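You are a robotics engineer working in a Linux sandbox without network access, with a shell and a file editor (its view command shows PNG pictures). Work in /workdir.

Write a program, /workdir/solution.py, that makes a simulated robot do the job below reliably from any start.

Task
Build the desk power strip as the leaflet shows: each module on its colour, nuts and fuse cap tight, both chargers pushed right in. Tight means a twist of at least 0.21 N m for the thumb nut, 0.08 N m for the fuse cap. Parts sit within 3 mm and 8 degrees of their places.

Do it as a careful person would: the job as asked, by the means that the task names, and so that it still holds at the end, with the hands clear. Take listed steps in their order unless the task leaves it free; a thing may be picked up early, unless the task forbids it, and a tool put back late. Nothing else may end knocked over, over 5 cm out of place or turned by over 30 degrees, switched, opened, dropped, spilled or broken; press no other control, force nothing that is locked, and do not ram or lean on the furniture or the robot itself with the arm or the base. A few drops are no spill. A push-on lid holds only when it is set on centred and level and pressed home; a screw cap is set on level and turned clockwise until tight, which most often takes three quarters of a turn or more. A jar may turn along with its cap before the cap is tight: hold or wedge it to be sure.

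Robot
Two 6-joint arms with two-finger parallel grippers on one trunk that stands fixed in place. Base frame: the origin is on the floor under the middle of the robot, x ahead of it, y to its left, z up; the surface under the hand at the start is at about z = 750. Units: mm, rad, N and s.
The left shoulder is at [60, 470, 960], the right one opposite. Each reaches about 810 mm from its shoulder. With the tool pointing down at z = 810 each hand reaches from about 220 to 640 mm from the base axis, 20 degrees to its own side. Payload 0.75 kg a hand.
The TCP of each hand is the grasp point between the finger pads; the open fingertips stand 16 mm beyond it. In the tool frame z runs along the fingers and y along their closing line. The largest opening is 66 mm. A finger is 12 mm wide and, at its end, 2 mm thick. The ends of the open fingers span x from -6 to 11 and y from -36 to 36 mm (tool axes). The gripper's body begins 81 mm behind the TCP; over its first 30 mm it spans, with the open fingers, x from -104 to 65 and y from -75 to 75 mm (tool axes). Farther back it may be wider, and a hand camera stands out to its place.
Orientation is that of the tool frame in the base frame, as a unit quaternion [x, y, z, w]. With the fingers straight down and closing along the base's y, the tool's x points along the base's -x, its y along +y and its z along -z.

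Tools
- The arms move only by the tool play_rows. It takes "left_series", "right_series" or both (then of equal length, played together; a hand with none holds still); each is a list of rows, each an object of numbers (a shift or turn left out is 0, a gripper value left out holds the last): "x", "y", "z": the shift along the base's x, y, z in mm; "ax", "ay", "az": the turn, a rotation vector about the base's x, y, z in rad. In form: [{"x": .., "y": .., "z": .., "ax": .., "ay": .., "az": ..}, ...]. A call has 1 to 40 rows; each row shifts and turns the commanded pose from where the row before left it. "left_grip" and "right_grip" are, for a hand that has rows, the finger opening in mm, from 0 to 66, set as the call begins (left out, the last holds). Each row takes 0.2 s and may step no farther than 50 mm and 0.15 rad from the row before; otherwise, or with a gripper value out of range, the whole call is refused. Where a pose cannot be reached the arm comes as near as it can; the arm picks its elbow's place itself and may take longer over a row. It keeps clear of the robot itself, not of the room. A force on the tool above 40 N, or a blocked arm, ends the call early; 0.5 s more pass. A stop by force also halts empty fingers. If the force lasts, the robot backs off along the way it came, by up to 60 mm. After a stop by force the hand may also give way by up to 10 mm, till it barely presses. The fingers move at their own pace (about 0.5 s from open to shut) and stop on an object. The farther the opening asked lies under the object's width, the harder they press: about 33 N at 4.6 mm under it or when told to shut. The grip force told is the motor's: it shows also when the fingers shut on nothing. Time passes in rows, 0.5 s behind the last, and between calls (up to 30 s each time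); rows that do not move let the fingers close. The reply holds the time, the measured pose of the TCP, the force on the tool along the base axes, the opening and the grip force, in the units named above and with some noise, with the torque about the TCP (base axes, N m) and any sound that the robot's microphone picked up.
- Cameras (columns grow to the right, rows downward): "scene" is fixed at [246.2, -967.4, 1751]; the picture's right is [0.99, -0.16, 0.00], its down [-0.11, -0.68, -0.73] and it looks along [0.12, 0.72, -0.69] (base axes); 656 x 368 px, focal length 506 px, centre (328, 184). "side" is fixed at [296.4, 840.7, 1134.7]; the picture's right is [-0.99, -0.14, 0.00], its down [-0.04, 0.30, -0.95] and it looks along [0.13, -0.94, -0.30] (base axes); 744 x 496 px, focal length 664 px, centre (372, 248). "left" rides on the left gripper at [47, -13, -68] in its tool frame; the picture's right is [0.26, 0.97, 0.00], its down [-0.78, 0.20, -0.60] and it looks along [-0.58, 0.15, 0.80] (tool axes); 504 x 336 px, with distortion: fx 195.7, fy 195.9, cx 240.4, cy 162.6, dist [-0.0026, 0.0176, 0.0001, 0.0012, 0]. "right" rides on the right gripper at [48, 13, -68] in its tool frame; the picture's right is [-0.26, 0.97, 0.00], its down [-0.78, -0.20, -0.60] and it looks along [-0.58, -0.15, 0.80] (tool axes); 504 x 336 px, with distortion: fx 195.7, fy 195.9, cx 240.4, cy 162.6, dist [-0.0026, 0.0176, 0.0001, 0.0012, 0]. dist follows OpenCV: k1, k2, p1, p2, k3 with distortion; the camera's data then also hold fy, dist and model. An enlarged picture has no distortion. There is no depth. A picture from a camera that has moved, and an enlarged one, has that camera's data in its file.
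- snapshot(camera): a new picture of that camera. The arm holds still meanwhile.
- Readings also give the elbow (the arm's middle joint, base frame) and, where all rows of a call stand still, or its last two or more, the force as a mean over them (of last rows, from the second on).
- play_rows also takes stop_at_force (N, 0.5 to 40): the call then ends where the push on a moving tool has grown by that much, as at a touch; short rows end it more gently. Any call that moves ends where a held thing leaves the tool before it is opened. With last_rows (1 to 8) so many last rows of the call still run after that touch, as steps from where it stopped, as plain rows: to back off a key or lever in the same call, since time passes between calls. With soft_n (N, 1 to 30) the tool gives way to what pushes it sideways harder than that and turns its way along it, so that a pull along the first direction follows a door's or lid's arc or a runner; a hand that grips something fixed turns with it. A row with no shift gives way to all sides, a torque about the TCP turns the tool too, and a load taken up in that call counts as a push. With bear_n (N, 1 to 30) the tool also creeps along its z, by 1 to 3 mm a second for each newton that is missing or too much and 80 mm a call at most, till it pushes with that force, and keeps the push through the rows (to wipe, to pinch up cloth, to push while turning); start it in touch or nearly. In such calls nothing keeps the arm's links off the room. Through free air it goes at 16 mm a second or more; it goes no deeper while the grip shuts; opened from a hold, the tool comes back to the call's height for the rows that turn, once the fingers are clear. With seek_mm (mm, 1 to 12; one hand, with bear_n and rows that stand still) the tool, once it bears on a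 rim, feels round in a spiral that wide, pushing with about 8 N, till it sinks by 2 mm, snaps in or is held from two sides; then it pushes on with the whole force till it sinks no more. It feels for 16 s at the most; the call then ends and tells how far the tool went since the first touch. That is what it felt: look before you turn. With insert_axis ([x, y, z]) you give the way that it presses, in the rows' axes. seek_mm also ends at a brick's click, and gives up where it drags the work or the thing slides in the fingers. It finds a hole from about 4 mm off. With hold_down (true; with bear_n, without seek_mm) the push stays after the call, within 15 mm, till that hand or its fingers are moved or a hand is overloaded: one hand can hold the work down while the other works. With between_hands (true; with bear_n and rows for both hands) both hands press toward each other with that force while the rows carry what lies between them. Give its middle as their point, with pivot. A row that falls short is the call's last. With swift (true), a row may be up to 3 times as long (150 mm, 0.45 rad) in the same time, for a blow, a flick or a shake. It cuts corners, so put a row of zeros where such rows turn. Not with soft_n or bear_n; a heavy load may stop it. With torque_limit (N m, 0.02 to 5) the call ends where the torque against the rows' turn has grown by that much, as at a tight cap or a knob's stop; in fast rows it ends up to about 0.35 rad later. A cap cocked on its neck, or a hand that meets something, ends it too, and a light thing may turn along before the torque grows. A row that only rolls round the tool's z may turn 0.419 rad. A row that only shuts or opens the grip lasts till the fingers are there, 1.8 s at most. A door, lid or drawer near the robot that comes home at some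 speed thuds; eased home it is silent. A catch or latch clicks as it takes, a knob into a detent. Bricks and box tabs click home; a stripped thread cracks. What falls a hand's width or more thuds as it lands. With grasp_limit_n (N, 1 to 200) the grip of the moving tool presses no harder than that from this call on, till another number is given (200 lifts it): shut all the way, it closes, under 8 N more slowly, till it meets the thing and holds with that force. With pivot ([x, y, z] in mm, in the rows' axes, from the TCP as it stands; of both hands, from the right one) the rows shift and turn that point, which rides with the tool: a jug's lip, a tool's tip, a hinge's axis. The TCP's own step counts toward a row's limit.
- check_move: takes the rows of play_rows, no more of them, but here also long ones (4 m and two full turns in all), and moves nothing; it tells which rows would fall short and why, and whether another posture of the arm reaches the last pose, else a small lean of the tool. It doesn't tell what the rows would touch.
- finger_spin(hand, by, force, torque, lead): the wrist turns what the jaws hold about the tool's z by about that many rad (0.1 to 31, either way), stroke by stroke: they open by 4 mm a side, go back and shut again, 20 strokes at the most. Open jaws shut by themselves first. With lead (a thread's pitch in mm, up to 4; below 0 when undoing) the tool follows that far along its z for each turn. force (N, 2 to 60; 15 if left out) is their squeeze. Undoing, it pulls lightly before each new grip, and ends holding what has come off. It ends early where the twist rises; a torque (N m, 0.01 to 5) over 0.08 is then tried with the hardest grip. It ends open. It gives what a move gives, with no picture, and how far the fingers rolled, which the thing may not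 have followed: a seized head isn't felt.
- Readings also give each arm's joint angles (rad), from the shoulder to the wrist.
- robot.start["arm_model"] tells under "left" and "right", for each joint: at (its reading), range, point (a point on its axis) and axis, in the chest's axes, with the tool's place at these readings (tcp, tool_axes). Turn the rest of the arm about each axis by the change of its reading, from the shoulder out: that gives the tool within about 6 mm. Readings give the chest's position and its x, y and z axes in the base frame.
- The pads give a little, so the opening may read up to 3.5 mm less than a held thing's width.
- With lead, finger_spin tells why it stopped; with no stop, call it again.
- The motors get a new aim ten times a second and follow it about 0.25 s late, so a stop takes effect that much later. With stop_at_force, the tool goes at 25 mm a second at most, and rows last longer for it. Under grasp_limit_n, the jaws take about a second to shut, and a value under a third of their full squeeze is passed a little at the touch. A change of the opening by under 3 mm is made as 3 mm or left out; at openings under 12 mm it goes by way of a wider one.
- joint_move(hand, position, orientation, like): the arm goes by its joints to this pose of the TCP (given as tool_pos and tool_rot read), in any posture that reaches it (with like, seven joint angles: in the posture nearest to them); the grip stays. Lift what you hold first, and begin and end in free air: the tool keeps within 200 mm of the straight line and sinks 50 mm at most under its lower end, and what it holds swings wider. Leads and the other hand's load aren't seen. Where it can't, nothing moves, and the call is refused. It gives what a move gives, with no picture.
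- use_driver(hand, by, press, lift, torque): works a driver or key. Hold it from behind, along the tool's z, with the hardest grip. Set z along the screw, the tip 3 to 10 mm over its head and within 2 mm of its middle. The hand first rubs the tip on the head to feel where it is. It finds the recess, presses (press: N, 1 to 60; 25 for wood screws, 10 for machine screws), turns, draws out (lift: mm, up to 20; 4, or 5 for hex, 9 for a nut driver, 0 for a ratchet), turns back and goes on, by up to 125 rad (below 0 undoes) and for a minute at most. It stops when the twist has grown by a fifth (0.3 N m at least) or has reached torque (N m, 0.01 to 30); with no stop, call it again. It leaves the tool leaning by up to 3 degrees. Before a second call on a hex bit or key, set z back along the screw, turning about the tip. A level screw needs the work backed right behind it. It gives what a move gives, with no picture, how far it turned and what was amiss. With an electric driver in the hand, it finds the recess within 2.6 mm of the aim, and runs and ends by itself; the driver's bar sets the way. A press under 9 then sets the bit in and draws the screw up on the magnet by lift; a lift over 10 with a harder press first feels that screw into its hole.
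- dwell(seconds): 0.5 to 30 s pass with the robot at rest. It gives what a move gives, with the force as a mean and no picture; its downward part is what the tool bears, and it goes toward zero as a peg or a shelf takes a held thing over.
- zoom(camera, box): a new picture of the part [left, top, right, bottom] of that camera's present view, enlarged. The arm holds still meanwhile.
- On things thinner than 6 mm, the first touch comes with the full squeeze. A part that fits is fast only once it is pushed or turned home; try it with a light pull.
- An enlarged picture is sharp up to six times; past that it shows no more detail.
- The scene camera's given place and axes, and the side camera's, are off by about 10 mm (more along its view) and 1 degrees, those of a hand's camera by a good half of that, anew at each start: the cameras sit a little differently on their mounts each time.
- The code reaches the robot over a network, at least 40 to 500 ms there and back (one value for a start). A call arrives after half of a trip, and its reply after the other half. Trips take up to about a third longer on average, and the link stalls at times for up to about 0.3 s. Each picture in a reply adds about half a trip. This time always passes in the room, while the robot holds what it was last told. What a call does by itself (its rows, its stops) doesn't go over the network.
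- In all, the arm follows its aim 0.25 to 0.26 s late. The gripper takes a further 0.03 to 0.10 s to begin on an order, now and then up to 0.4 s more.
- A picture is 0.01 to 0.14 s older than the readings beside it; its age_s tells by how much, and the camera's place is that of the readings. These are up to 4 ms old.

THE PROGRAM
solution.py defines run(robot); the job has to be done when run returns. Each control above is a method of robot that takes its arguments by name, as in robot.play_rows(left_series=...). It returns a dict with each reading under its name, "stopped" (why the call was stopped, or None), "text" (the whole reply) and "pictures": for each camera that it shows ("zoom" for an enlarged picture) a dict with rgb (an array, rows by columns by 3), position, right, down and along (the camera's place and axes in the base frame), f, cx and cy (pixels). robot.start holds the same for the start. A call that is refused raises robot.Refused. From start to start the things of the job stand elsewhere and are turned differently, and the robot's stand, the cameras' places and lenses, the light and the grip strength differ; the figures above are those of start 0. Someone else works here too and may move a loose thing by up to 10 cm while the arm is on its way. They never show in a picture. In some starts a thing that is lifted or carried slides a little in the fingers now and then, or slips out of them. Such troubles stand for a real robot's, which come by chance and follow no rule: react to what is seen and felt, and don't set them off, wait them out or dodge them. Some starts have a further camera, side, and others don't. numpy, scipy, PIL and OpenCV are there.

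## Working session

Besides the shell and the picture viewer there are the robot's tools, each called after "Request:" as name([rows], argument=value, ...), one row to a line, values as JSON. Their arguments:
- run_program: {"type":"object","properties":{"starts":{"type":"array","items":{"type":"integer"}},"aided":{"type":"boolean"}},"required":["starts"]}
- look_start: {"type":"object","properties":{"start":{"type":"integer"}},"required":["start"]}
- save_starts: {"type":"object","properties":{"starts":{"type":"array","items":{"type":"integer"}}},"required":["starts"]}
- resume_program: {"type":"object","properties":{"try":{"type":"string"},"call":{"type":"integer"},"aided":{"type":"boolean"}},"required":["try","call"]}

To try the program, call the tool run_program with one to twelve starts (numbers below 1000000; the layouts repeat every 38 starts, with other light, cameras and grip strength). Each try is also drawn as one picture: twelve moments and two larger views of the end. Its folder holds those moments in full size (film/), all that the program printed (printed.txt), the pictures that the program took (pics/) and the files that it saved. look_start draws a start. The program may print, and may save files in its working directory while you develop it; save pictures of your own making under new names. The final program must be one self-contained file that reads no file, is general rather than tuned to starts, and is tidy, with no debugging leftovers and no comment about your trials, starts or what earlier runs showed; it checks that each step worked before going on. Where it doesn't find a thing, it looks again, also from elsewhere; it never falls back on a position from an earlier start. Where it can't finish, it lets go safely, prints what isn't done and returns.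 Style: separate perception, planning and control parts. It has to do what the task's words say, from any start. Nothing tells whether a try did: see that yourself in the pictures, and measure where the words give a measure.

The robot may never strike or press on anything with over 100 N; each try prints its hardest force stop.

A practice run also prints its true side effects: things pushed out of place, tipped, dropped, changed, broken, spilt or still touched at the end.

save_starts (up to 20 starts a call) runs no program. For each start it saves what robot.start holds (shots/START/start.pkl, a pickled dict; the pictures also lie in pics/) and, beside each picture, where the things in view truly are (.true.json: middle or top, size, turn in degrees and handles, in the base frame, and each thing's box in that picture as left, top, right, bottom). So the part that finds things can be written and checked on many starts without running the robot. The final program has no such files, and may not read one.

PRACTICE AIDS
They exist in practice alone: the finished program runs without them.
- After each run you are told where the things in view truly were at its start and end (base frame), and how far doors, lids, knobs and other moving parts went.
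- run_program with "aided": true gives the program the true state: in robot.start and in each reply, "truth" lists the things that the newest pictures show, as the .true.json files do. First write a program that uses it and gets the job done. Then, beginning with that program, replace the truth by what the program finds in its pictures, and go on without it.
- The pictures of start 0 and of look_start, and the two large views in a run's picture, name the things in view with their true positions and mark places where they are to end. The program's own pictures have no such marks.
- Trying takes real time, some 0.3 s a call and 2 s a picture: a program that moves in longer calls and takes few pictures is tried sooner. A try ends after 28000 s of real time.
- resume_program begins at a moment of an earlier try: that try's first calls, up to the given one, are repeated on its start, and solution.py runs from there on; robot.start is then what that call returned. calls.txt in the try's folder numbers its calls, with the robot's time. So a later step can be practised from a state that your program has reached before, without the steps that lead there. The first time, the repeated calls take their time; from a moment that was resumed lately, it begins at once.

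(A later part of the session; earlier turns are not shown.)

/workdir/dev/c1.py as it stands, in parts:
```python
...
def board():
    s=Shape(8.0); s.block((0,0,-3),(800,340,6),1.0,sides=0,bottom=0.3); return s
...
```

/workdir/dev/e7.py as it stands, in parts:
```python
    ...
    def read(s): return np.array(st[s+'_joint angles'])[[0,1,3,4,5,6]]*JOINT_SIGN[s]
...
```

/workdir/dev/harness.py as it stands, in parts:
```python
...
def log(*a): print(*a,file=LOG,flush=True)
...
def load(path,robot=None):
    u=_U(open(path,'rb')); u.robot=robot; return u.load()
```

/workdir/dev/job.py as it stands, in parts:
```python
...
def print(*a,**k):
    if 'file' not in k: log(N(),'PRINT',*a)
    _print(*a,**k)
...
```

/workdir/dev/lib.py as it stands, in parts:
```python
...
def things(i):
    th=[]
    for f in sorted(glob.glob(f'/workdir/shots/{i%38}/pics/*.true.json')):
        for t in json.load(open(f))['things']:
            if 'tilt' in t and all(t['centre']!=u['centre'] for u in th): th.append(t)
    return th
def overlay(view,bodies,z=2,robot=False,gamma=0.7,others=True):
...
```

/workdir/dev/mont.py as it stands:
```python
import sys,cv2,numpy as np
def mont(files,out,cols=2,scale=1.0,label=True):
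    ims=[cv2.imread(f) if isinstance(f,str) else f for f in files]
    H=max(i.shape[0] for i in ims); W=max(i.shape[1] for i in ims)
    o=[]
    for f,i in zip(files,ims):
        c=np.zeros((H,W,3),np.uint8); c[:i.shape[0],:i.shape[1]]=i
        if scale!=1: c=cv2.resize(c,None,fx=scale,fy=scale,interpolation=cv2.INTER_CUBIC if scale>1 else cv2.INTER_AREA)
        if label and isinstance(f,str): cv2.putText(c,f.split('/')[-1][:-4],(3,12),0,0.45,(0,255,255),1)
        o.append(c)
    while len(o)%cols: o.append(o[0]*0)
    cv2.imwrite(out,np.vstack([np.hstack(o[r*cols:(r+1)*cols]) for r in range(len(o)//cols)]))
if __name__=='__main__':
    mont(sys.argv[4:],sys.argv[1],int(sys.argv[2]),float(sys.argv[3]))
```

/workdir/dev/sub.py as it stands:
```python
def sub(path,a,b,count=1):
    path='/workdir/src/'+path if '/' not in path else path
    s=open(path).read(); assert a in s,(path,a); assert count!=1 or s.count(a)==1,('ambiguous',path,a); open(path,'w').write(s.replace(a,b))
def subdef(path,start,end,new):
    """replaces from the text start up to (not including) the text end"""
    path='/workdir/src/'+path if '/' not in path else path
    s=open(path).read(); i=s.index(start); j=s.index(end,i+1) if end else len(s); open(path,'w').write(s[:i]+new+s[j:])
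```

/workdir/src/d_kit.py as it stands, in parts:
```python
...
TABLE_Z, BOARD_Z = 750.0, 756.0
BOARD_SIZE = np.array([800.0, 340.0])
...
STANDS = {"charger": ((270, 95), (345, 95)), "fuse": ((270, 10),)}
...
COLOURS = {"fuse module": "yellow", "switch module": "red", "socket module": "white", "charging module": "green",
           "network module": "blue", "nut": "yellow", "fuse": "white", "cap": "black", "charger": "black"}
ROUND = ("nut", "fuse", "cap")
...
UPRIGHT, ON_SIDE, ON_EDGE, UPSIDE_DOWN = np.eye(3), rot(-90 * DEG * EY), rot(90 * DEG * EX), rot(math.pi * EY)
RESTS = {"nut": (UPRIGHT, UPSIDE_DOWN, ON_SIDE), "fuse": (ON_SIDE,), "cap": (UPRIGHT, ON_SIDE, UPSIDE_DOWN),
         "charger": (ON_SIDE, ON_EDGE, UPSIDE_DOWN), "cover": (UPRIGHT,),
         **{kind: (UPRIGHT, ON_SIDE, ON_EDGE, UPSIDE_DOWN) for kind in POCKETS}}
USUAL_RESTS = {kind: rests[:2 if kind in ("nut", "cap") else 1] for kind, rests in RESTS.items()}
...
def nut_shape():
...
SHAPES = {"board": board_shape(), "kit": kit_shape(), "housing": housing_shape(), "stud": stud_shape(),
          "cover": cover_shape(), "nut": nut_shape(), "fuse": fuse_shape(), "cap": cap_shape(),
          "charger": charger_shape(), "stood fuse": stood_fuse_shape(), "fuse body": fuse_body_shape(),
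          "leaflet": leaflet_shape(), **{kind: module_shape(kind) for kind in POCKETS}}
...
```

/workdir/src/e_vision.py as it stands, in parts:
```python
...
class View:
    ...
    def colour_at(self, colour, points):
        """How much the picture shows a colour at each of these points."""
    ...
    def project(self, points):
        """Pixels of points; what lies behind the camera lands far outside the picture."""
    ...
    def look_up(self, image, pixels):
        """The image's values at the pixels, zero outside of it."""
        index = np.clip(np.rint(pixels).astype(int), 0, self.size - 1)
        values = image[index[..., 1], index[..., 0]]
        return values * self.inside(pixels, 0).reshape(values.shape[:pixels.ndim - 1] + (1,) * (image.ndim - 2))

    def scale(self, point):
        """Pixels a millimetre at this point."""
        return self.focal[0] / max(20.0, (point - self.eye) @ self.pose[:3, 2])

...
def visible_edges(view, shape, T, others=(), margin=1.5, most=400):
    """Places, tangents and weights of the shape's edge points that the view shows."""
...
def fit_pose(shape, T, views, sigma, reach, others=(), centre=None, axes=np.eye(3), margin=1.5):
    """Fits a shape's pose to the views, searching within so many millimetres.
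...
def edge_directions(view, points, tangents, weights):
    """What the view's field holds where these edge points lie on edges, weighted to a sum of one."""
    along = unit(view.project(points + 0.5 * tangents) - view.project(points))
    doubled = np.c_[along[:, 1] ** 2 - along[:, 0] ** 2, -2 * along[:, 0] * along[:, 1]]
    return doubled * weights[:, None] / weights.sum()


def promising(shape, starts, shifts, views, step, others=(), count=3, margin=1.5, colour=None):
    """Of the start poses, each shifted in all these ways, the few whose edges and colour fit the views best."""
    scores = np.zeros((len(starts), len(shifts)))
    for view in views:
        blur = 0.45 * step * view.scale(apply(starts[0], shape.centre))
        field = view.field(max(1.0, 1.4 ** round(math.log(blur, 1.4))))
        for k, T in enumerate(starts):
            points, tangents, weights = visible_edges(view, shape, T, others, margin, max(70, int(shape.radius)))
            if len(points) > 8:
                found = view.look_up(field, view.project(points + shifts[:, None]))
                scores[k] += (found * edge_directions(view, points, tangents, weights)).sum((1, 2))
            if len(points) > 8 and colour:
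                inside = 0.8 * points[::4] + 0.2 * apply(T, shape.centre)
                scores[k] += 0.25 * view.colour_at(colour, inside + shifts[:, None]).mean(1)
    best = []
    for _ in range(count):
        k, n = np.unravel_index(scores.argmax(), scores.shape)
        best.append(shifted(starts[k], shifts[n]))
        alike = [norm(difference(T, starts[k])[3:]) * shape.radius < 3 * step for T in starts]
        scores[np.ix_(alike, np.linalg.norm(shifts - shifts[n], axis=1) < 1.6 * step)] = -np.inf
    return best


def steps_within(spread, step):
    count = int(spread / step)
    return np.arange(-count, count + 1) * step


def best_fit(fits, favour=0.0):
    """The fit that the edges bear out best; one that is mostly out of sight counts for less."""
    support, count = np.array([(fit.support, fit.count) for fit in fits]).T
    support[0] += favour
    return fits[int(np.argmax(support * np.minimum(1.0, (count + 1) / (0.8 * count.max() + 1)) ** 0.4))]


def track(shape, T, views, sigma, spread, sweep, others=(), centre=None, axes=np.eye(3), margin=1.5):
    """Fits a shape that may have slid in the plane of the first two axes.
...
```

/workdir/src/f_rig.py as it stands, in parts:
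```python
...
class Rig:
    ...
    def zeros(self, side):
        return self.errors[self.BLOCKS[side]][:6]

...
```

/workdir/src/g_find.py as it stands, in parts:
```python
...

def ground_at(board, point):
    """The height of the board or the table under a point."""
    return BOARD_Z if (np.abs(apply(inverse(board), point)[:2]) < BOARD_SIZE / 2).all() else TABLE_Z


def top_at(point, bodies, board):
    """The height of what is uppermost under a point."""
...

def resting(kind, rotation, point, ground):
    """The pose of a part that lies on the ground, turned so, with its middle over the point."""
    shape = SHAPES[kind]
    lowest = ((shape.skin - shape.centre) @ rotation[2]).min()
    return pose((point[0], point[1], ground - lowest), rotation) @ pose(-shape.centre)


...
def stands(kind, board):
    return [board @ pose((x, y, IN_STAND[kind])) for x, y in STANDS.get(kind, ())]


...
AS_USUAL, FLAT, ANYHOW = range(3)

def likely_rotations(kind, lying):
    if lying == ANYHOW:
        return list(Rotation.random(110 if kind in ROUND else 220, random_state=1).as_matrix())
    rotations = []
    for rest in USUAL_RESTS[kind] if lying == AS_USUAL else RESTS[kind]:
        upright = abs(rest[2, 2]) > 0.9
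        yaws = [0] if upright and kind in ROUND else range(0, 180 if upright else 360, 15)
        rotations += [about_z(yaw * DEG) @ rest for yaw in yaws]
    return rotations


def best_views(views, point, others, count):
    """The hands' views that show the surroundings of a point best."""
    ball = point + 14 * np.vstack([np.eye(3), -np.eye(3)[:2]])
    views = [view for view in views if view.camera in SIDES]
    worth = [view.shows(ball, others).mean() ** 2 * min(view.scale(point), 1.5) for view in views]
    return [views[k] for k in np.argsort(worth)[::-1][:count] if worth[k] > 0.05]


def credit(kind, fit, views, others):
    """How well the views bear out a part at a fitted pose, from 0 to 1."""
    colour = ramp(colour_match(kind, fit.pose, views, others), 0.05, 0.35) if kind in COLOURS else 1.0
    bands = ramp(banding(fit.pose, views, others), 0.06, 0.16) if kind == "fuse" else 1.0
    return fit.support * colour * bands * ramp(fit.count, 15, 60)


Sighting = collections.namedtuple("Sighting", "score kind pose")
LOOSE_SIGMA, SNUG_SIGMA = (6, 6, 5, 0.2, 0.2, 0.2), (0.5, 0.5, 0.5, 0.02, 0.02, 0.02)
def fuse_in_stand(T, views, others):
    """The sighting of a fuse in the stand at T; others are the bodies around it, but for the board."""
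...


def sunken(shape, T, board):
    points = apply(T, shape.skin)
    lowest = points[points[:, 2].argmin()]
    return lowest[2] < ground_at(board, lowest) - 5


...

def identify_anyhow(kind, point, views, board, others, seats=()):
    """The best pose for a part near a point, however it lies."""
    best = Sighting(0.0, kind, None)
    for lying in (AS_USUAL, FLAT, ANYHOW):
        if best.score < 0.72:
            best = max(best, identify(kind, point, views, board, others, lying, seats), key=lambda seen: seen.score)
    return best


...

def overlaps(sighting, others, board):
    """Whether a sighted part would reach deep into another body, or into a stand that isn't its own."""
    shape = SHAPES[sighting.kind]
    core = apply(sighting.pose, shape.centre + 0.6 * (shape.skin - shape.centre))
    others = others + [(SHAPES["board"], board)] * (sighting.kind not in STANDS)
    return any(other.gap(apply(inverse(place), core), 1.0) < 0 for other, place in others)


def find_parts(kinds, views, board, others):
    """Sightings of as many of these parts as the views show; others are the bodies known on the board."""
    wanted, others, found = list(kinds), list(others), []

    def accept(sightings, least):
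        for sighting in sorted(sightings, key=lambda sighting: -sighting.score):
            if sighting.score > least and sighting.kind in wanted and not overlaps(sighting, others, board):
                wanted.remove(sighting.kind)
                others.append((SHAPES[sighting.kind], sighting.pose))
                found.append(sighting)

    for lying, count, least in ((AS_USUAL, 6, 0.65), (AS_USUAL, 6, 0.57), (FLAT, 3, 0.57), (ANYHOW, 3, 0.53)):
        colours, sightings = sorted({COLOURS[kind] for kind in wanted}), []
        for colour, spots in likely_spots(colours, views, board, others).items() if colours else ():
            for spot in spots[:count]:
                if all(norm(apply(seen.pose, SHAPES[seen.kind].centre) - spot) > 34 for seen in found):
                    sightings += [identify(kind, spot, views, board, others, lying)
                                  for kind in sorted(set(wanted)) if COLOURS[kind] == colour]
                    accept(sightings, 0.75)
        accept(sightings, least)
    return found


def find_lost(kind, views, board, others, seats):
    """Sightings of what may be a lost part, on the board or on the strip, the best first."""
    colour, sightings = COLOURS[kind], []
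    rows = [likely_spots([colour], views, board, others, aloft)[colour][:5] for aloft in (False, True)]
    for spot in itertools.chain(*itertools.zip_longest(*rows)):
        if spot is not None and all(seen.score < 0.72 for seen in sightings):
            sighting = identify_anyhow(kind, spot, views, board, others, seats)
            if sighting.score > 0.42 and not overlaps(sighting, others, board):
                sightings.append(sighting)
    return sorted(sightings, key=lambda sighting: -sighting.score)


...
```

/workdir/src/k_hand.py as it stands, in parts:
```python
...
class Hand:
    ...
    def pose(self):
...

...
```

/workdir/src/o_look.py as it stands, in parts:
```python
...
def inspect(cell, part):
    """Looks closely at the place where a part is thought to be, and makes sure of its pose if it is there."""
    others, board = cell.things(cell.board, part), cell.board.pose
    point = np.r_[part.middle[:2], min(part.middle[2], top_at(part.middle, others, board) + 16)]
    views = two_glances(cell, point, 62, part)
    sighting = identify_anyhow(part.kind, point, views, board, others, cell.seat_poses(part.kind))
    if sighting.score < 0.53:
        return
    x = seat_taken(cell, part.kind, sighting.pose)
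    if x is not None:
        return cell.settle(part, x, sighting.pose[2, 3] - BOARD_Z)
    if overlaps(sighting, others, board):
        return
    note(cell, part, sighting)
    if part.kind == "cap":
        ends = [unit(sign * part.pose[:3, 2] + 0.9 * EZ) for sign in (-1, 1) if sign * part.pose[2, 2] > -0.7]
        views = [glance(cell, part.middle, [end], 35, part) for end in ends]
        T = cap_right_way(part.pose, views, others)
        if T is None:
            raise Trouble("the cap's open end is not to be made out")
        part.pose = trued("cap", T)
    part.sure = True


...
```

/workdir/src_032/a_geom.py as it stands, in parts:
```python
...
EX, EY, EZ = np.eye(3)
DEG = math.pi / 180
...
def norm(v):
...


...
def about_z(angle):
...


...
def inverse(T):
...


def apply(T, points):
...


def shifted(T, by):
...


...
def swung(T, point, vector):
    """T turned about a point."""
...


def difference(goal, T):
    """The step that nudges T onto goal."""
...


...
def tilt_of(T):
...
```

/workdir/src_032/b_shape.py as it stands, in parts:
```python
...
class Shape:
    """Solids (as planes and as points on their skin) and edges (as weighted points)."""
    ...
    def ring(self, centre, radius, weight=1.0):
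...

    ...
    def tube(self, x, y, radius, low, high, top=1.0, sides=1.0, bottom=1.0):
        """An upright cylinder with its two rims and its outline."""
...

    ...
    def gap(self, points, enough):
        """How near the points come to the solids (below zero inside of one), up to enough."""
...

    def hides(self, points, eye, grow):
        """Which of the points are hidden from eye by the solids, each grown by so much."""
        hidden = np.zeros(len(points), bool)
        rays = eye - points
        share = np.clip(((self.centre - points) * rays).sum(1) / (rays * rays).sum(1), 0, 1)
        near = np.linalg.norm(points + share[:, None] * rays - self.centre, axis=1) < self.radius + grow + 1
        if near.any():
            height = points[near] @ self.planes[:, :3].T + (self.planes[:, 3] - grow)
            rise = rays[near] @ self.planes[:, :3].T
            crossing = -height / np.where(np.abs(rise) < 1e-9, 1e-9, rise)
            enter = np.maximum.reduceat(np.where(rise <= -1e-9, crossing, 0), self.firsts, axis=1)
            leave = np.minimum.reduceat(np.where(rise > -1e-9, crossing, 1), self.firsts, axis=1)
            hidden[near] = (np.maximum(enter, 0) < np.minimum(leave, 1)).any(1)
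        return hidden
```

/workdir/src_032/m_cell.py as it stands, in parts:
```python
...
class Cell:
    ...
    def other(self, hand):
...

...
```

```bash
cd /workdir; sed -n '/^def nut_shape/,/^def /p;/^def module_shape/,/^def /p;/^def charger_shape/,/^def /p;/^def housing_shape/,/^def /p' src/d_kit.py; cat > /tmp/v.py <<'E'
exec(open('/workdir/dev/lib.py').read())
fs=[]
for name in sys.argv[1:]:
    cell,V,kind,vis,point=load(glob.glob('/workdir/dev/bench/*%s*'%name)[0]); B=cell.board.pose
    for k,v in enumerate(V):
        im=(255*(v.rgb[...,::-1]/255.)**0.7).astype(np.uint8); c=v.project(apply(B,vis[0][0])); s=v.scale(apply(B,vis[0][0]))
        M=np.array([[4/s,0,200-c[0]*4/s],[0,4/s,170-c[1]*4/s]]); im=cv2.warpAffine(im,M,(400,340),flags=cv2.INTER_CUBIC)
        cv2.imwrite('/tmp/%s_%d.png'%(name,k),im); fs.append('/tmp/%s_%d.png'%(name,k))
mont('/tmp/m.png',4,1.0,fs)
E
python3 /tmp/v.py 52_0497 52_0651 78_0317 81_0414 54_1312 81_1600
```

```text
def housing_shape():
    shape = Shape(3.0, 8.0)
    ladder(shape, (43.4, 46), 2.5, HOUSING_TOP)
    shape.box((0, 0, POCKET_FLOOR / 2 + 1.25), (430, 58, POCKET_FLOOR - 2.5))
    shape.frame((0, 0, HOUSING_TOP / 2 + 1.25), (430, 58, HOUSING_TOP - 2.5), sides=0.3, bottom=0.3)
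    for x in POCKET_XS:
        shape.rectangle(np.array((x, 0, POCKET_FLOOR + 0.1)), (24, 24, 0), 2.0)
        shape.rectangle(np.array((x, 0, POCKET_FLOOR + 0.1)), (43.3, 45.9, 0), 0.2)
        shape.rectangle(np.array((x, 0, HOUSING_TOP)), (45, 48.3, 0), 0.3)
        shape.rectangle(np.array((x, -29.2, 18)), (26.3, 0, 9), 1.5)
    for x in (-STUD_X, STUD_X):
        shape.join(stud_shape(), x * EX)
    return shape


def cover_shape():
def module_shape(kind):
    shape = Shape()
    shape.box((0, 0, 9.8), (42, 45, 19.6))
    shape.frame((0, 0, 10.8), (42, 45, 17.6), 0.5, bottom=0.5)
    shape.block((0, 0, 25), (35, 38, 18), 1.2, bottom=0)
    face = np.array((0, 0, MODULE_TOP + 0.1))
    if kind == "fuse module":
        shape.tube(0, 0, 8, MODULE_TOP, NECK_TOP - 0.6, top=0)
        shape.ring((0, 0, NECK_TOP), 7.4, 0.5)
        shape.ring((0, 0, NECK_TOP), 3.9)
    if kind == "switch module":
        shape.rectangle(face, (18, 28, 0))
        shape.block(face + 1.4 * EZ, (14, 24, 3), 0.5, sides=0, bottom=0)
    if kind == "socket module":
        shape.ring(face, 16.3, 0.3)
    for sign in (-1, 1):
        if kind == "socket module":
            shape.ring(face + sign * PIN_Y * EY, 2.4, 2.0)
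        if kind == "charging module":
            shape.rectangle(face + sign * 9 * EY, (13.3, 6, 0))
        if kind == "network module":
            shape.rectangle(face + sign * 9.4 * EY, (14.7, 11.9, 0))
    return shape


def nut_shape():
def nut_shape():
    shape = Shape(1.2)
    shape.tube(0, 0, 14, 6, 16.3, top=0, bottom=0.5)
    shape.tube(0, 0, 8.5, 0, 6, top=0, bottom=0.5)
    shape.ring((0, 0, 17), 13.3)
    shape.ring((0, 0, 17), 4.15, 1.5)
    shape.ring((0, 0, 0), 4.15)
    return shape


def fuse_shape():
def charger_shape():
    shape = Shape(1.2)
    shape.block((0, 0, PIN_LENGTH + 20), (26, 36, 40), 4.0)
    shape.rectangle(np.array((0, 0, PIN_LENGTH + 40.1)), (4.2, 9.2, 0), 2.0)
    for y in (-PIN_Y, PIN_Y):
        shape.tube(0, y, 2, 1, PIN_LENGTH, top=0, bottom=0.5)
    return shape


def stood_fuse_shape():[ WARN:0@0.671] global loadsave.cpp:275 findDecoder imread_('t'): can't open/read file: check file path/integrity
[ WARN:0@0.671] global loadsave.cpp:275 findDecoder imread_('m'): can't open/read file: check file path/integrity
[ WARN:0@0.671] global loadsave.cpp:275 findDecoder imread_('p'): can't open/read file: check file path/integrity
[ WARN:0@0.671] global loadsave.cpp:275 findDecoder imread_('m'): can't open/read file: check file path/integrity
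[ WARN:0@0.671] global loadsave.cpp:275 findDecoder imread_('p'): can't open/read file: check file path/integrity
[ WARN:0@0.671] global loadsave.cpp:275 findDecoder imread_('n'): can't open/read file: check file path/integrity
[ WARN:0@0.671] global loadsave.cpp:275 findDecoder imread_('g'): can't open/read file: check file path/integrity
Traceback (most recent call last):
  File "/tmp/v.py", line 9, in <module>
    mont('/tmp/m.png',4,1.0,fs)
    ~~~~^^^^^^^^^^^^^^^^^^^^^^^
  File "/workdir/dev/mont.py", line 4, in mont
    H=max(i.shape[0] for i in ims); W=max(i.shape[1] for i in ims)
  File "/workdir/dev/mont.py", line 4, in <genexpr>
    H=max(i.shape[0] for i in ims); W=max(i.shape[1] for i in ims)
          ^^^^^^^
AttributeError: 'NoneType' object has no attribute 'shape'
```

View /tmp/m.png

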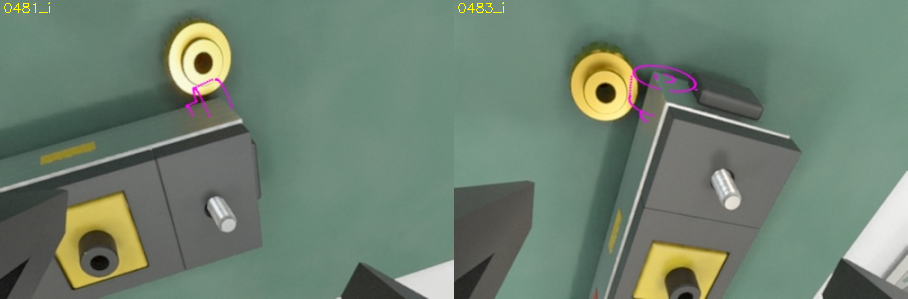

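```bash
cd /workdir; cat dev/mont.py | head -3; sed -i "s#mont('/tmp/m.png',4,1.0,fs)#os.system('python3 /workdir/dev/mont.py /tmp/m.png 4 0.85 '+' '.join(fs))#" /tmp/v.py; cp /tmp/v.py dev/bench_show.py; python3 /tmp/v.py 52_0497 52_0651 78_0317 81_0414 54_1312 81_1600
```

```text
import sys,cv2,numpy as np
def mont(files,out,cols=2,scale=1.0,label=True):
    ims=[cv2.imread(f) if isinstance(f,str) else f for f in files]
```

View /tmp/m.png

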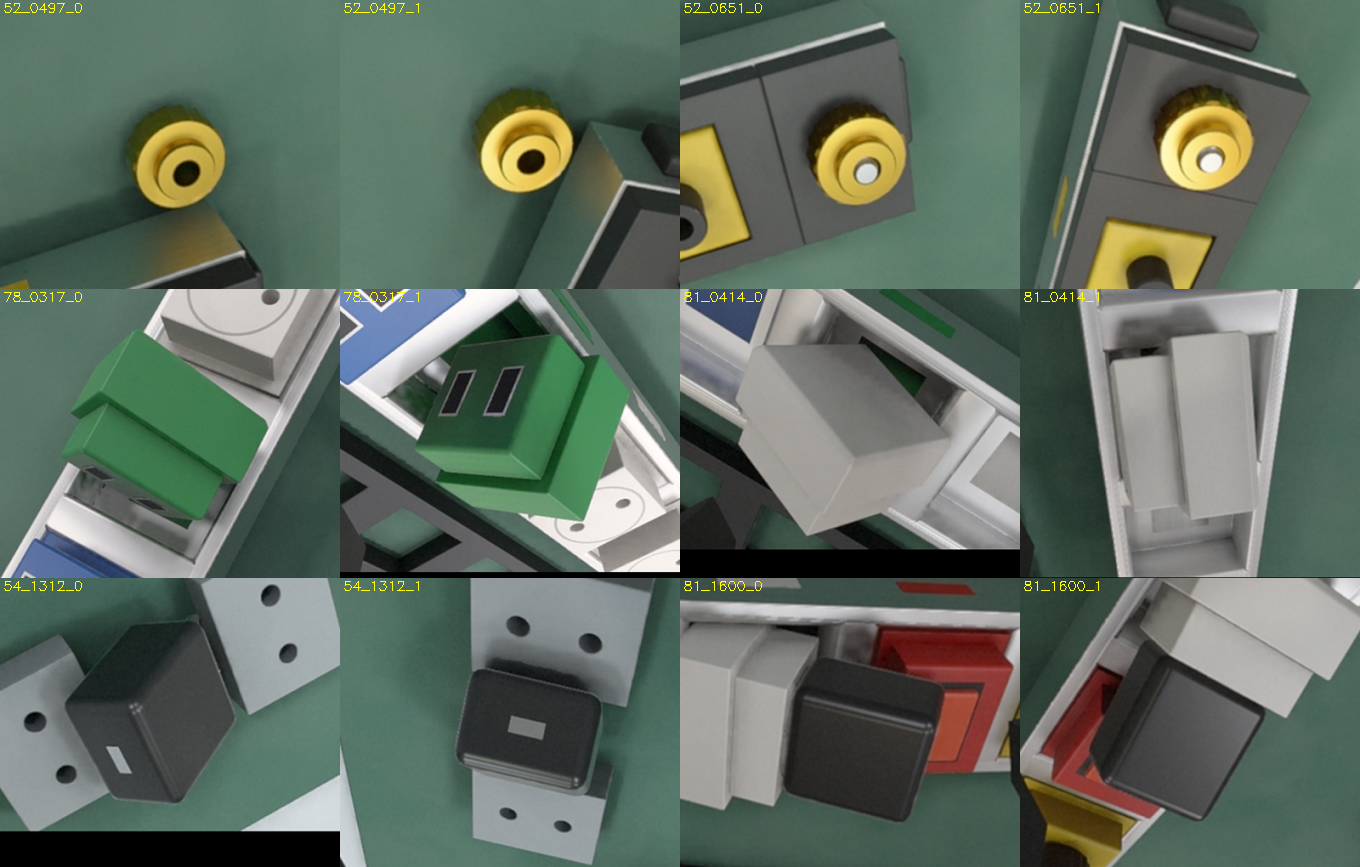

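```bash
cd /workdir; cat > /tmp/e.py <<'E'
exec(open('/workdir/dev/sub.py').read())
subdef('b_shape.py','    def hides(self, points, eye, grow):',None,'''    def first_touch(self, points, rays, grow=0.0):
        """How far along each ray from its point the solids begin, each grown by so much; inf if it misses them."""
        touch = np.full(len(points), np.inf)
        share = np.clip(((self.centre - points) * rays).sum(1) / (rays * rays).sum(1), 0, 1)
        near = np.linalg.norm(points + share[:, None] * rays - self.centre, axis=1) < self.radius + grow + 1
        if near.any():
            height = points[near] @ self.planes[:, :3].T + (self.planes[:, 3] - grow)
            rise = rays[near] @ self.planes[:, :3].T
            crossing = -height / np.where(np.abs(rise) < 1e-9, 1e-9, rise)
            enter = np.maximum.reduceat(np.where(rise <= -1e-9, crossing, 0), self.firsts, axis=1).clip(0)
            leave = np.minimum.reduceat(np.where(rise > -1e-9, crossing, 1), self.firsts, axis=1).clip(None, 1)
            touch[near] = np.where(enter < leave, enter, np.inf).min(1)
        return touch

    def hides(self, points, eye, grow):
        """Which of the points are hidden from eye by the solids, each grown by so much."""
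        return self.first_touch(points, eye - points, grow) < 1
''')
subdef('g_find.py','def ground_at(board, point):','def resting(','''def ground_at(board, points):
    """The height of the board or the table under each point."""
    return np.where((np.abs(apply(inverse(board), points)[..., :2]) < BOARD_SIZE / 2).all(-1), BOARD_Z, TABLE_Z)


def tops_at(points, bodies, board):
    """The height of what is uppermost under each point."""
    tops, above = ground_at(board, points), points * (1, 1, 0) + (BOARD_Z + 120) * EZ
    for shape, T in bodies:
        plumbs = np.tile(-120 * T[2, :3], (len(points), 1))
        tops = np.maximum(tops, above[:, 2] - 120 * shape.first_touch(apply(inverse(T), above), plumbs))
    return tops


''')
E
python3 /tmp/e.py; sed -n '/^def fit_pose/,/^def edge_directions/p' src/e_vision.py; sed -n '/    def _measure/,/^Fit/p' src/e_vision.py | tail -32; cat > /tmp/n.py <<'E'
exec(open('/workdir/dev/lib.py').read())
ims=[]
for name in ('52_0497','52_0651','54_0748'):
    cell,V,kind,vis,point=load(glob.glob('/workdir/dev/bench/*%s*'%name)[0]); B=cell.board.pose
    lost=[p for p in cell.parts if p.kind==kind and not p.sure]; others=cell.things(*lost); sh=SHAPES[kind]
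    for R in (UPRIGHT,UPSIDE_DOWN):
        T=pose(apply(B,vis[0][0]+(0,3,0)),R)@pose(-sh.centre)
        f=track(sh,T,V,LOOSE_SIGMA,12,0,others); print(name,f.support,f.count,apply(inverse(B),apply(f.pose,sh.centre)),tilt_of(f.pose)/DEG)
    for v in V:
        im=overlay(v,[(sh,f.pose)],3); c=((v.project(apply(f.pose,sh.centre))+.5)*3).astype(int); ims.append(cv2.getRectSubPix(im,(400,400),tuple(map(float,c))))
mont(ims,'/tmp/m.png',3,1.0,False)
E
python3 /tmp/n.py
```

```text
def fit_pose(shape, T, views, sigma, reach, others=(), centre=None, axes=np.eye(3), margin=1.5):
    """Fits a shape's pose to the views, searching within so many millimetres.

    The prior is T with the standard deviations sigma (shift, turn; in the given axes) about
    centre, a point of the shape.
    """
    pivot = pose(shape.centre if centre is None else centre)
    now = prior = T @ pivot
    frame, aims = np.kron(np.eye(2), axes), np.zeros((len(views), 2))
    information = np.diag(np.r_[np.zeros(6), np.repeat([view.jitter for view in views], 2) ** -2])
    information[:6, :6] = frame @ np.diag(np.array(sigma, float) ** -2) @ frame.T
    for share in (1.0, 0.6, 0.3, 0.0):
        terms, widest = [], 0
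        for k, view in enumerate(views):
            pixels = min(24.0, 2.5 + share * reach * view.scale(now[:3, 3]))
            seen = swung(now @ inverse(pivot), view.eye, view.pose[:3, :2] @ aims[k])
            match = Match(view, shape, seen, pixels, others, margin)
            if match.count > 3:
                rates = np.zeros((match.count, len(information)))
                rates[:, :6] = match.rates(now[:3, 3])
                rates[:, 6 + 2 * k:8 + 2 * k] = match.rates(view.eye)[:, 3:] @ view.pose[:3, :2]
                terms.append((match, rates))
                widest = max(widest, pixels)
        offset = np.r_[difference(now, prior), aims.ravel()]
        step, support = solve(terms, information, offset, np.geomspace(max(widest, 1), 0.9 + share, 6))
        now, aims = nudged(now, step[:6]), aims + step[6:].reshape(aims.shape)
    return Fit(now @ inverse(pivot), support, sum(match.count for match, _ in terms))


def edge_directions(view, points, tangents, weights):
        left = self.offsets - moved[:, None]
        trust = self.strengths / (1 + (left / (width + 0.12 * self.gain[:, None])) ** 2) ** 2
        rows, best = np.arange(self.count), trust.argmax(1)
        return left[rows, best], trust[rows, best]

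    def precision(self):
        """Each point's weight as a measurement; the points of one picture err together."""
        return self.weights / (0.35 ** 2 + (0.12 * self.gain) ** 2) * min(1.0, 40 / self.weights.sum())


def solve(terms, information, offset, widths):
    """The step of the unknowns that best fits the matches, given their prior.

    A term is a match and how far its points move with each unknown. Returns the step and
    the share of the edges that then lie on edges in the pictures.
    """
    step = np.zeros(len(offset))
    for width in widths:
        total, pull, found, count = information.copy(), -information @ (offset + step), 0.0, 1e-9
        for match, rates in terms:
            left, trust = match.weigh(rates @ step, width)
            weighted = rates.T * (trust * match.precision())
            total += weighted @ rates
            pull += weighted @ left
            share = min(1.0, 60 / match.weights.sum())
            found += share * match.weights @ match.weigh(rates @ step, 1.2)[1]
            count += share * match.weights.sum()
        step += np.linalg.solve(total, pull)
    return step, found / count


Fit = collections.namedtuple("Fit", "pose support count")
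52_0497 0.5226591139364959 288 [-204.07  -10.56    6.34] 1.175571785847224
52_0497 0.8057443658938809 314 [-203.98   -6.9     3.15] 177.8464493829105
52_0651 0.7803237861258673 271 [-194.82   36.91   51.93] 0.6886101824150221
52_0651 0.7803821272549367 292 [-193.84   41.01   49.96] 178.62802488217056
54_0748 0.46148252689908054 262 [-10.62  -8.54   1.37] 10.967827465765506
54_0748 0.7671065000532302 312 [-10.6   -6.57   2.83] 177.95222195949606
```

View /tmp/m.png

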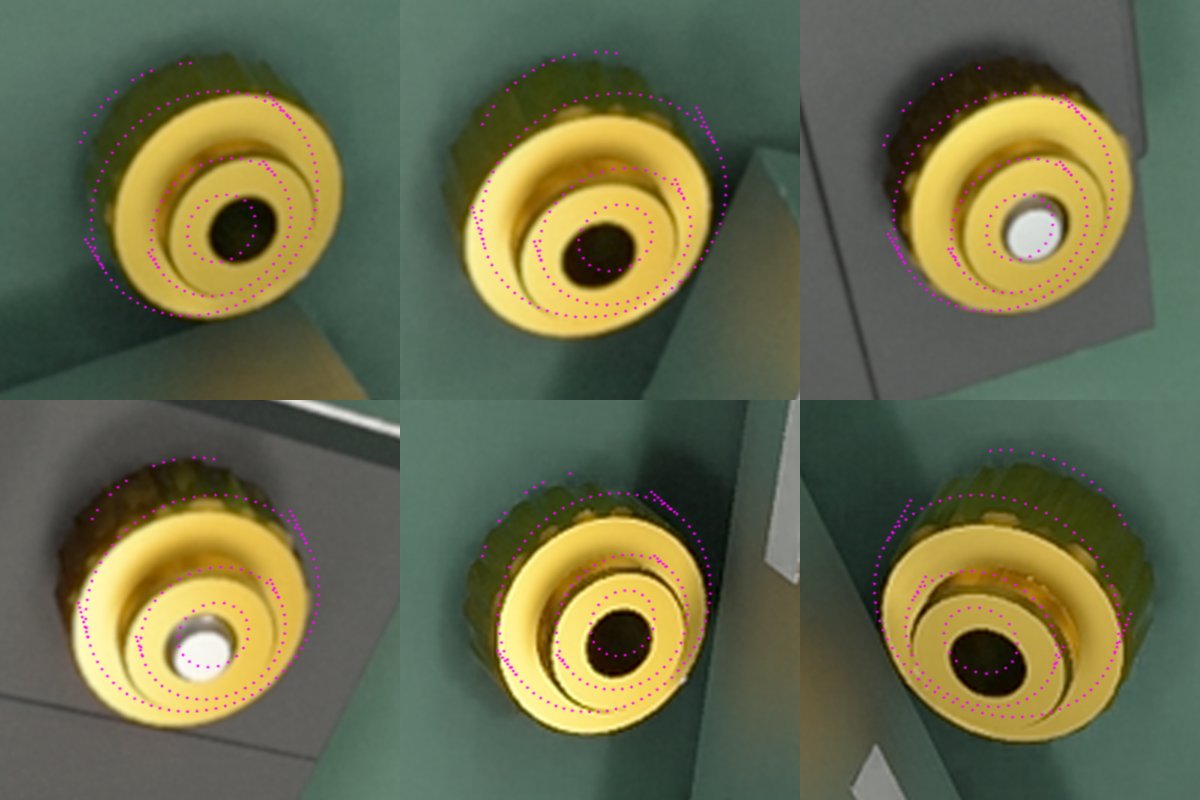

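```bash
cd /workdir; cat > /tmp/n.py <<'E'
exec(open('/workdir/dev/lib.py').read())
def nut(rd,rh,rhub):
    shape = Shape(1.2)
    shape.tube(0, 0, 14, 6.7, 16.3, top=0, bottom=0)
    shape.tube(0, 0, rhub, 0, 6.7, top=0, bottom=0)
    shape.ring((0, 0, 17), 13.3); shape.ring((0, 0, 6), rd); shape.ring((0,0,-0.01),rh,0.7)
    shape.ring((0, 0, 17), 4.15, 1.5)
    shape.ring((0, 0, 0), 4.15,1.5)
    return shape
C=[load(glob.glob('/workdir/dev/bench/*%s*'%name)[0]) for name in ('52_0497','52_0651','54_0748','54_0377','52_0516')]
for p in [(13.3,8.5,8.5),(13.3,7.8,8.5),(13.3,7.4,8),(13.3,8,8),(13,7.8,8.5),(13.6,7.8,8.5)]:
  sh=nut(*p); out=[]
  for cell,V,kind,vis,point in C:
    B=cell.board.pose
    lost=[q for q in cell.parts if q.kind==kind and not q.sure]; others=cell.things(*lost)
    T=pose(apply(B,vis[0][0]+(0,3,0)),UPSIDE_DOWN)@pose(-sh.centre)
    f=track(sh,T,V,LOOSE_SIGMA,12,0,others); out.append('%.2f %.1f'%(f.support,apply(inverse(B),apply(f.pose,sh.centre))[2]))
  print(p,out)
E
python3 /tmp/n.py
```

```text
(13.3, 8.5, 8.5) ['0.67 13.2', '0.73 58.7', '0.72 10.7', '0.72 10.4', '0.67 13.1']
(13.3, 7.8, 8.5) ['0.62 13.3', '0.69 58.7', '0.66 11.2', '0.68 11.1', '0.63 13.2']
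(13.3, 7.4, 8) ['0.63 13.8', '0.70 59.0', '0.64 11.5', '0.65 11.3', '0.62 13.6']
(13.3, 8, 8) ['0.65 12.7', '0.70 58.4', '0.68 11.1', '0.70 10.9', '0.65 12.6']
(13, 7.8, 8.5) ['0.63 15.8', '0.67 60.6', '0.65 13.7', '0.67 13.8', '0.63 15.6']
(13.6, 7.8, 8.5) ['0.68 8.2', '0.67 55.8', '0.69 7.4', '0.71 7.3', '0.68 8.2']
```

```bash
cd /workdir; cat > /tmp/n.py <<'E'
exec(open('/workdir/dev/lib.py').read())
def nut(rd,rhub,h,hole):
    shape = Shape(1.2)
    shape.tube(0, 0, 14, h+.7, 16.3, top=0, bottom=0)
    shape.tube(0, 0, rhub, 0, h+.7, top=0, bottom=0.7)
    shape.ring((0, 0, 17), 13.3); shape.ring((0, 0, h), rd)
    shape.ring((0, 0, 17), 4.15, 1.5)
    shape.ring((0, 0, 0), hole,1.5)
    return shape
C=[load(glob.glob('/workdir/dev/bench/*%s*'%name)[0]) for name in ('52_0497','52_0651','54_0748','54_0377','52_0516')]
def ev(p):
  sh=nut(*p); out=[]
  for cell,V,kind,vis,point in C:
    B=cell.board.pose
    lost=[q for q in cell.parts if q.kind==kind and not q.sure]; others=cell.things(*lost)
    T=pose(apply(B,vis[0][0]+(0,3,0)),UPSIDE_DOWN)@pose(-sh.centre)
    f=track(sh,T,V,LOOSE_SIGMA,12,0,others); out.append((f.support,apply(inverse(B),apply(f.pose,sh.centre))[2]-vis[0][0][2]))
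  out=np.array(out); print(p,out.mean(0),out[:,1]); return out
for p in [(13.6,8.5,6,4.15),(13.6,8.5,5,4.15),(13.6,8.5,4,4.15),(13.6,8.2,5,4.15),(13.6,8.2,4,4.15),(13.3,8,4,4.15),(13.3,8,5,4.15),(13.6,8.2,3,4.15),(13.3,8,3,4.15),(13.6,8.2,4,4.0)]: ev(p)
E
python3 /tmp/n.py
```

```text
(13.6, 8.5, 6, 4.15) [ 0.75 -0.61] [-0.74  0.96 -1.04 -1.87 -0.37]
(13.6, 8.5, 5, 4.15) [ 0.86 -0.11] [ 0.48  0.66 -0.88 -1.18  0.35]
(13.6, 8.5, 4, 4.15) [ 0.74 -0.05] [ 0.71  0.4  -0.81 -1.    0.46]
(13.6, 8.2, 5, 4.15) [0.83 0.87] [ 1.75  1.67 -0.25 -0.5   1.68]
(13.6, 8.2, 4, 4.15) [0.76 0.32] [ 0.85  0.74 -0.26 -0.56  0.82]
(13.3, 8, 4, 4.15) [0.74 2.81] [3.43 2.99 2.32 2.14 3.17]
(13.3, 8, 5, 4.15) [0.83 3.89] [4.58 4.07 3.31 3.09 4.4 ]
(13.6, 8.2, 3, 4.15) [ 0.64 -1.17] [-0.17 -0.23 -2.31 -2.59 -0.56]
(13.3, 8, 3, 4.15) [0.59 1.39] [1.32 1.97 0.44 0.28 2.93]
(13.6, 8.2, 4, 4.0) [0.77 0.21] [ 0.84  0.71 -0.47 -0.79  0.77]
```

```bash
cd /workdir; ls dev/bench | grep -E "52_03|54_04|81_08"; cat > /tmp/n.py <<'E'
exec(open('/workdir/dev/lib.py').read())
def nut(rt,hole,top=17):
    shape = Shape(1.2)
    shape.tube(0, 0, 14, 5.4, top-.4, top=0, bottom=0)
    shape.tube(0, 0, 8.5, 0, 5.4, top=0, bottom=0.6)
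    shape.ring((0, 0, top), rt); shape.ring((0, 0, 5), 13.6,0.7)
    shape.ring((0, 0, top), hole, 1.5)
    shape.ring((0, 0, 0), 4.15,1.5)
    return shape
C=[load(glob.glob('/workdir/dev/bench/*%s*'%name)[0]) for name in ('54_0408','81_0807','52_0313')]
def ev(sh,p):
  out=[]
  for cell,V,kind,vis,point in C:
    B=cell.board.pose; vis=[v for v in vis if v[1]==0]
    lost=[q for q in cell.parts if q.kind==kind and not q.sure]; others=cell.things(*lost)
    T=pose(apply(B,vis[0][0]+(0,3,0)),UPRIGHT)@pose(-sh.centre)
    f=track(sh,T,V,LOOSE_SIGMA,12,0,others); out.append((f.support,f.pose[2,3]-BOARD_Z))
  out=np.array(out); print(p,out.mean(0),out[:,1]); return out
ev(SHAPES['nut'],'old')
for p in [(13.3,4.15),(13.45,4.15),(13.6,4.15),(13.6,4.25),(13.45,4.15,16),(13.6,4.15,16)]: ev(nut(*p),p)
E
python3 /tmp/n.py
```

```text
033-52_0313_I.pkl
033-54_0408_I.pkl
033-81_0807_I.pkl
old [0.9  2.69] [3.08 3.1  1.89]
(13.3, 4.15) [0.88 2.42] [2.71 2.99 1.56]
(13.45, 4.15) [0.88 1.1 ] [1.5  1.43 0.36]
(13.6, 4.15) [ 0.85 -0.2 ] [ 0.38 -0.21 -0.76]
(13.6, 4.25) [ 0.86 -0.27] [ 0.29 -0.26 -0.85]
(13.45, 4.15, 16) [0.87 3.15] [3.9  3.09 2.45]
(13.6, 4.15, 16) [0.81 1.98] [3.01 1.37 1.55]
```

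```bash
cd /workdir; cat > /tmp/e.py <<'E'
exec(open('/workdir/dev/sub.py').read())
subdef('d_kit.py','def nut_shape():','def fuse_shape','''def nut_shape():
    shape = Shape(1.2)
    shape.tube(0, 0, 14, 5.4, 16.6, top=0, bottom=0)
    shape.tube(0, 0, 8.5, 0, 5.4, top=0, bottom=0.6)
    for z, radius, weight in ((17, 13.55, 1.0), (17, 4.15, 1.5), (5, 13.6, 0.7), (0, 4.15, 1.5)):
        shape.ring((0, 0, z), radius, weight)
    return shape


''')
subdef('e_vision.py','def promising(','def steps_within','''def promising(shape, starts, shifts, views, step, others=(), count=3, margin=1.5, colour=None):
    """Of the start poses, each shifted in all ways (or all its own), the few that fit the views best."""
    shifts = np.broadcast_to(shifts, (len(starts), *shifts.shape[-2:]))
    scores = np.zeros(shifts.shape[:2])
    for view in views:
        blur = 0.45 * step * view.scale(apply(starts[0], shape.centre))
        field = view.field(max(1.0, 1.4 ** round(math.log(blur, 1.4))))
        for T, ways, score in zip(starts, shifts[:, :, None], scores):
            points, tangents, weights = visible_edges(view, shape, T, others, margin, max(70, int(shape.radius)))
            if len(points) > 8:
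                found = view.look_up(field, view.project(points + ways))
                score += (found * edge_directions(view, points, tangents, weights)).sum((1, 2))
            if len(points) > 8 and colour:
                inside = 0.8 * points[::4] + 0.2 * apply(T, shape.centre)
                score += 0.25 * view.colour_at(colour, inside + ways).mean(1)
    best = []
    for _ in range(count):
        k, n = np.unravel_index(scores.argmax(), scores.shape)
        best.append(shifted(starts[k], shifts[k, n]))
        alike = [norm(difference(T, starts[k])[3:]) * shape.radius < 3 * step for T in starts]
        scores[np.ix_(alike, np.linalg.norm(shifts[k] - shifts[k, n], axis=1) < 1.6 * step)] = -np.inf
    return best


''')
subdef('g_find.py','def likely_rotations(','def best_views','''def likely_rotations(kind, lying):
    """The rotations to try, in one list for each way of lying."""
    if lying == ANYHOW:
        return [Rotation.random(160 if kind in ROUND else 480, random_state=1).as_matrix()]
    groups = []
    for rest in USUAL_RESTS[kind] if lying == AS_USUAL else RESTS[kind]:
        upright = abs(rest[2, 2]) > 0.9
        yaws = [0] if upright and kind in ROUND else range(0, 180 if upright else 360, 15)
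        groups.append([about_z(yaw * DEG) @ rest for yaw in yaws])
    return groups


''')
subdef('g_find.py','def sunken(','def identify_anyhow','''def overlaps(kind, T, others, board):
    """Whether a part at this pose would reach deep into the ground, another body or a stand that isn't its own."""
    shape = SHAPES[kind]
    core = apply(T, shape.centre + 0.68 * (shape.skin - shape.centre))
    others = others + [(SHAPES["board"], board)] * (kind not in STANDS or T[2, 2] < 0.95)
    return ((core[:, 2] < ground_at(board, core) - 2.5).any()
            or any(other.gap(apply(inverse(place), core), 1.0) < 0 for other, place in others))


class Relief:
    """The heights of what is uppermost around a point, for a part to be let down on."""

    STEPS = np.arange(-64, 65, 2.0)

    def __init__(self, point, bodies, board):
        self.point, self.ground = point, float(ground_at(board, point))
        grid = point + np.array([(x, y, 0) for x in self.STEPS for y in self.STEPS])
        self.heights = tops_at(grid, bodies, board).reshape(len(self.STEPS), -1)

    def let_down(self, kind, T, shifts):
        """The shifts that take a part, moved level by each of these, down till it touches."""
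        shape = SHAPES[kind]
        skin = apply(T, shape.skin[::1 + len(shape.skin) // 150])
        middle = apply(T, shape.centre)
        spots = (middle + 0.88 * (skin - middle) - self.point + shifts[:, None])[..., :2]
        i, j = np.clip(np.rint((spots - self.STEPS[0]) / 2).astype(int), 0, len(self.STEPS) - 1).T
        return shifts + np.outer((self.heights[i, j].T - skin[:, 2]).max(1), EZ)


def rough_poses(kind, point, views, others, board, lying):
    """A few poses near a point, each resting on something, from which to fit a part."""
    shape, relief = SHAPES[kind], Relief(point, others, board)

    def best(starts, spread, step, count):
        level = np.array(list(itertools.product(steps_within(spread, step), steps_within(spread, step), [0])))
        starts = [shifted(T, relief.let_down(kind, T, np.zeros((1, 3)))[0]) for T in starts]
        shifts = np.array([relief.let_down(kind, T, level) for T in starts])
        return promising(shape, starts, shifts, views[:3], step, others, count, colour=COLOURS[kind])

    groups = [[resting(kind, rotation, point, BOARD_Z) for rotation in group] for group in likely_rotations(kind, lying)]
    if lying != ANYHOW:
        return [T for group in groups for T in best(group, 20, 4.0, 3 if len(groups) == 1 else 2)]
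    starts = best(groups[0], 20, 4.0, 20)
    tips = np.random.default_rng(0).normal(0, 0.17, (16, 3))
    return best(starts + [swung(T, apply(T, shape.centre), tip) for T in starts for tip in tips], 6, 3.0, 10)


def identify(kind, point, views, board, others, lying, seats=()):
    """The best pose for a part of this kind near a point, where it may also be in a stand or in one of the seats."""
    shape, around_it = SHAPES[kind], others + [(SHAPES["board"], board)]
    views = best_views(views, point, around_it, 6)
    if not views:
        return Sighting(0.0, kind, None)
    homes = [T for T in stands(kind, board) + list(seats) if norm(T[:2, 3] - point[:2]) < 30]
    if kind == "fuse" and homes and homes[0][2, 3] < BOARD_Z + 1:
        stood = fuse_in_stand(homes.pop(0), views, others)
        if stood.score > 0.5:
            return stood._replace(score=max(stood.score, 0.7))
    fits = [fit_pose(shape, T, views, LOOSE_SIGMA, 6, around_it)
            for T in homes + rough_poses(kind, point, views, around_it, board, lying)]
    fits = [fit._replace(support=credit(kind, fit, views, around_it) + 0.01 * fit.support) for fit in fits
            if not overlaps(kind, fit.pose, others, board)
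            or any(norm(fit.pose[:2, 3] - T[:2, 3]) < 4 and tilt_of(fit.pose) < 0.28 for T in homes)]
    if not fits:
        return Sighting(0.0, kind, None)
    fit = fit_pose(shape, best_fit(fits).pose, views, LOOSE_SIGMA, 3, around_it)
    witnesses = sum(len(visible_edges(view, shape, fit.pose, around_it)[0]) > 25 for view in views)
    return Sighting(credit(kind, fit, views, around_it) * (1.0 if witnesses > 1 else 0.8), kind, fit.pose)


''')
subdef('g_find.py','def overlaps(sighting','def find_parts','')
sub('g_find.py','not overlaps(sighting, others, board):\n                wanted','not overlaps(sighting.kind, sighting.pose, others, board):\n                wanted')
sub('g_find.py','if sighting.score > 0.42 and not overlaps(sighting, others, board):','if sighting.score > 0.42:')
sub('o_look.py','''    if overlaps(sighting, others, board):
        return
''','')
sub('o_look.py','top_at(part.middle, others, board) + 16','tops_at(part.middle[None], others, board)[0] + 16')
E
python3 /tmp/e.py; grep -n "top_at\|sunken\|overlaps" src/*.py; export OMP_NUM_THREADS=1; python3 dev/bench.py ident 033-52 033-78 033-54_0 > /tmp/a.txt 2>&1 & python3 dev/bench.py ident 033-81 033-54_1 > /tmp/b.txt 2>&1; wait; cat /tmp/a.txt /tmp/b.txt
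```

```text
src/g_find.py:124:def overlaps(kind, T, others, board):
src/g_find.py:185:            if not overlaps(kind, fit.pose, others, board)
src/g_find.py:260:            if sighting.score > least and sighting.kind in wanted and not overlaps(sighting.kind, sighting.pose, others, board):
52_0651_I nut [-193, 34, 54] 180 sc 2.8 BAD 0.30 [-1, 4, 8] 4 4s
52_0656_S nut [-193, 34, 54] 180 sc 1.4 BAD 0.40 [-2, 4, 7] 3 4s
52_0675_S nut [-193, 34, 54] 180 sc 1.3 BAD 0.44 [-7, -11, 16] 8 4s
52_0680_I nut [-193, 34, 54] 180 sc 3.8 BAD 0.41 [-3, 4, 8] 5 4s
52_0706_I nut [-193, 34, 54] 180 sc 2.9 BAD 0.31 [-2, 5, 4] 14 4s
Traceback (most recent call last):
  File "/workdir/dev/bench.py", line 24, in <module>
    ok,txt=judge(identify_anyhow(kind,apply(B,p+(7,-9,0)),V,B,others,cell.seat_poses(kind)),kind,vis,B)
                 ~~~~~~~~~~~~~~~^^^^^^^^^^^^^^^^^^^^^^^^^^^^^^^^^^^^^^^^^^^^^^^^^^^^^^^^^^^
  File "/workdir/src/g_find.py", line 199, in identify_anyhow
    best = max(best, identify(kind, point, views, board, others, lying, seats), key=lambda seen: seen.score)
                     ~~~~~~~~^^^^^^^^^^^^^^^^^^^^^^^^^^^^^^^^^^^^^^^^^^^^^^^^^
  File "/workdir/src/g_find.py", line 185, in identify
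    if not overlaps(kind, fit.pose, others, board)
           ~~~~~~~~^^^^^^^^^^^^^^^^^^^^^^^^^^^^^^^
  File "/workdir/src/g_find.py", line 128, in overlaps
    others = others + [(SHAPES["board"], board)] * (kind not in STANDS or T[2, 2] < 0.95)
                      ~~~~~~~~~~~~~~~~~~~~~~~~~~~^~~~~~~~~~~~~~~~~~~~~~~~~~~~~~~~~~~~~~~~
TypeError: can't multiply sequence by non-int of type 'numpy.bool'
Traceback (most recent call last):
  File "/workdir/dev/bench.py", line 24, in <module>
    ok,txt=judge(identify_anyhow(kind,apply(B,p+(7,-9,0)),V,B,others,cell.seat_poses(kind)),kind,vis,B)
                 ~~~~~~~~~~~~~~~^^^^^^^^^^^^^^^^^^^^^^^^^^^^^^^^^^^^^^^^^^^^^^^^^^^^^^^^^^^
  File "/workdir/src/g_find.py", line 199, in identify_anyhow
    best = max(best, identify(kind, point, views, board, others, lying, seats), key=lambda seen: seen.score)
                     ~~~~~~~~^^^^^^^^^^^^^^^^^^^^^^^^^^^^^^^^^^^^^^^^^^^^^^^^^
  File "/workdir/src/g_find.py", line 185, in identify
    if not overlaps(kind, fit.pose, others, board)
           ~~~~~~~~^^^^^^^^^^^^^^^^^^^^^^^^^^^^^^^
  File "/workdir/src/g_find.py", line 128, in overlaps
    others = others + [(SHAPES["board"], board)] * (kind not in STANDS or T[2, 2] < 0.95)
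                      ~~~~~~~~~~~~~~~~~~~~~~~~~~~^~~~~~~~~~~~~~~~~~~~~~~~~~~~~~~~~~~~~~~~
TypeError: can't multiply sequence by non-int of type 'numpy.bool'
```

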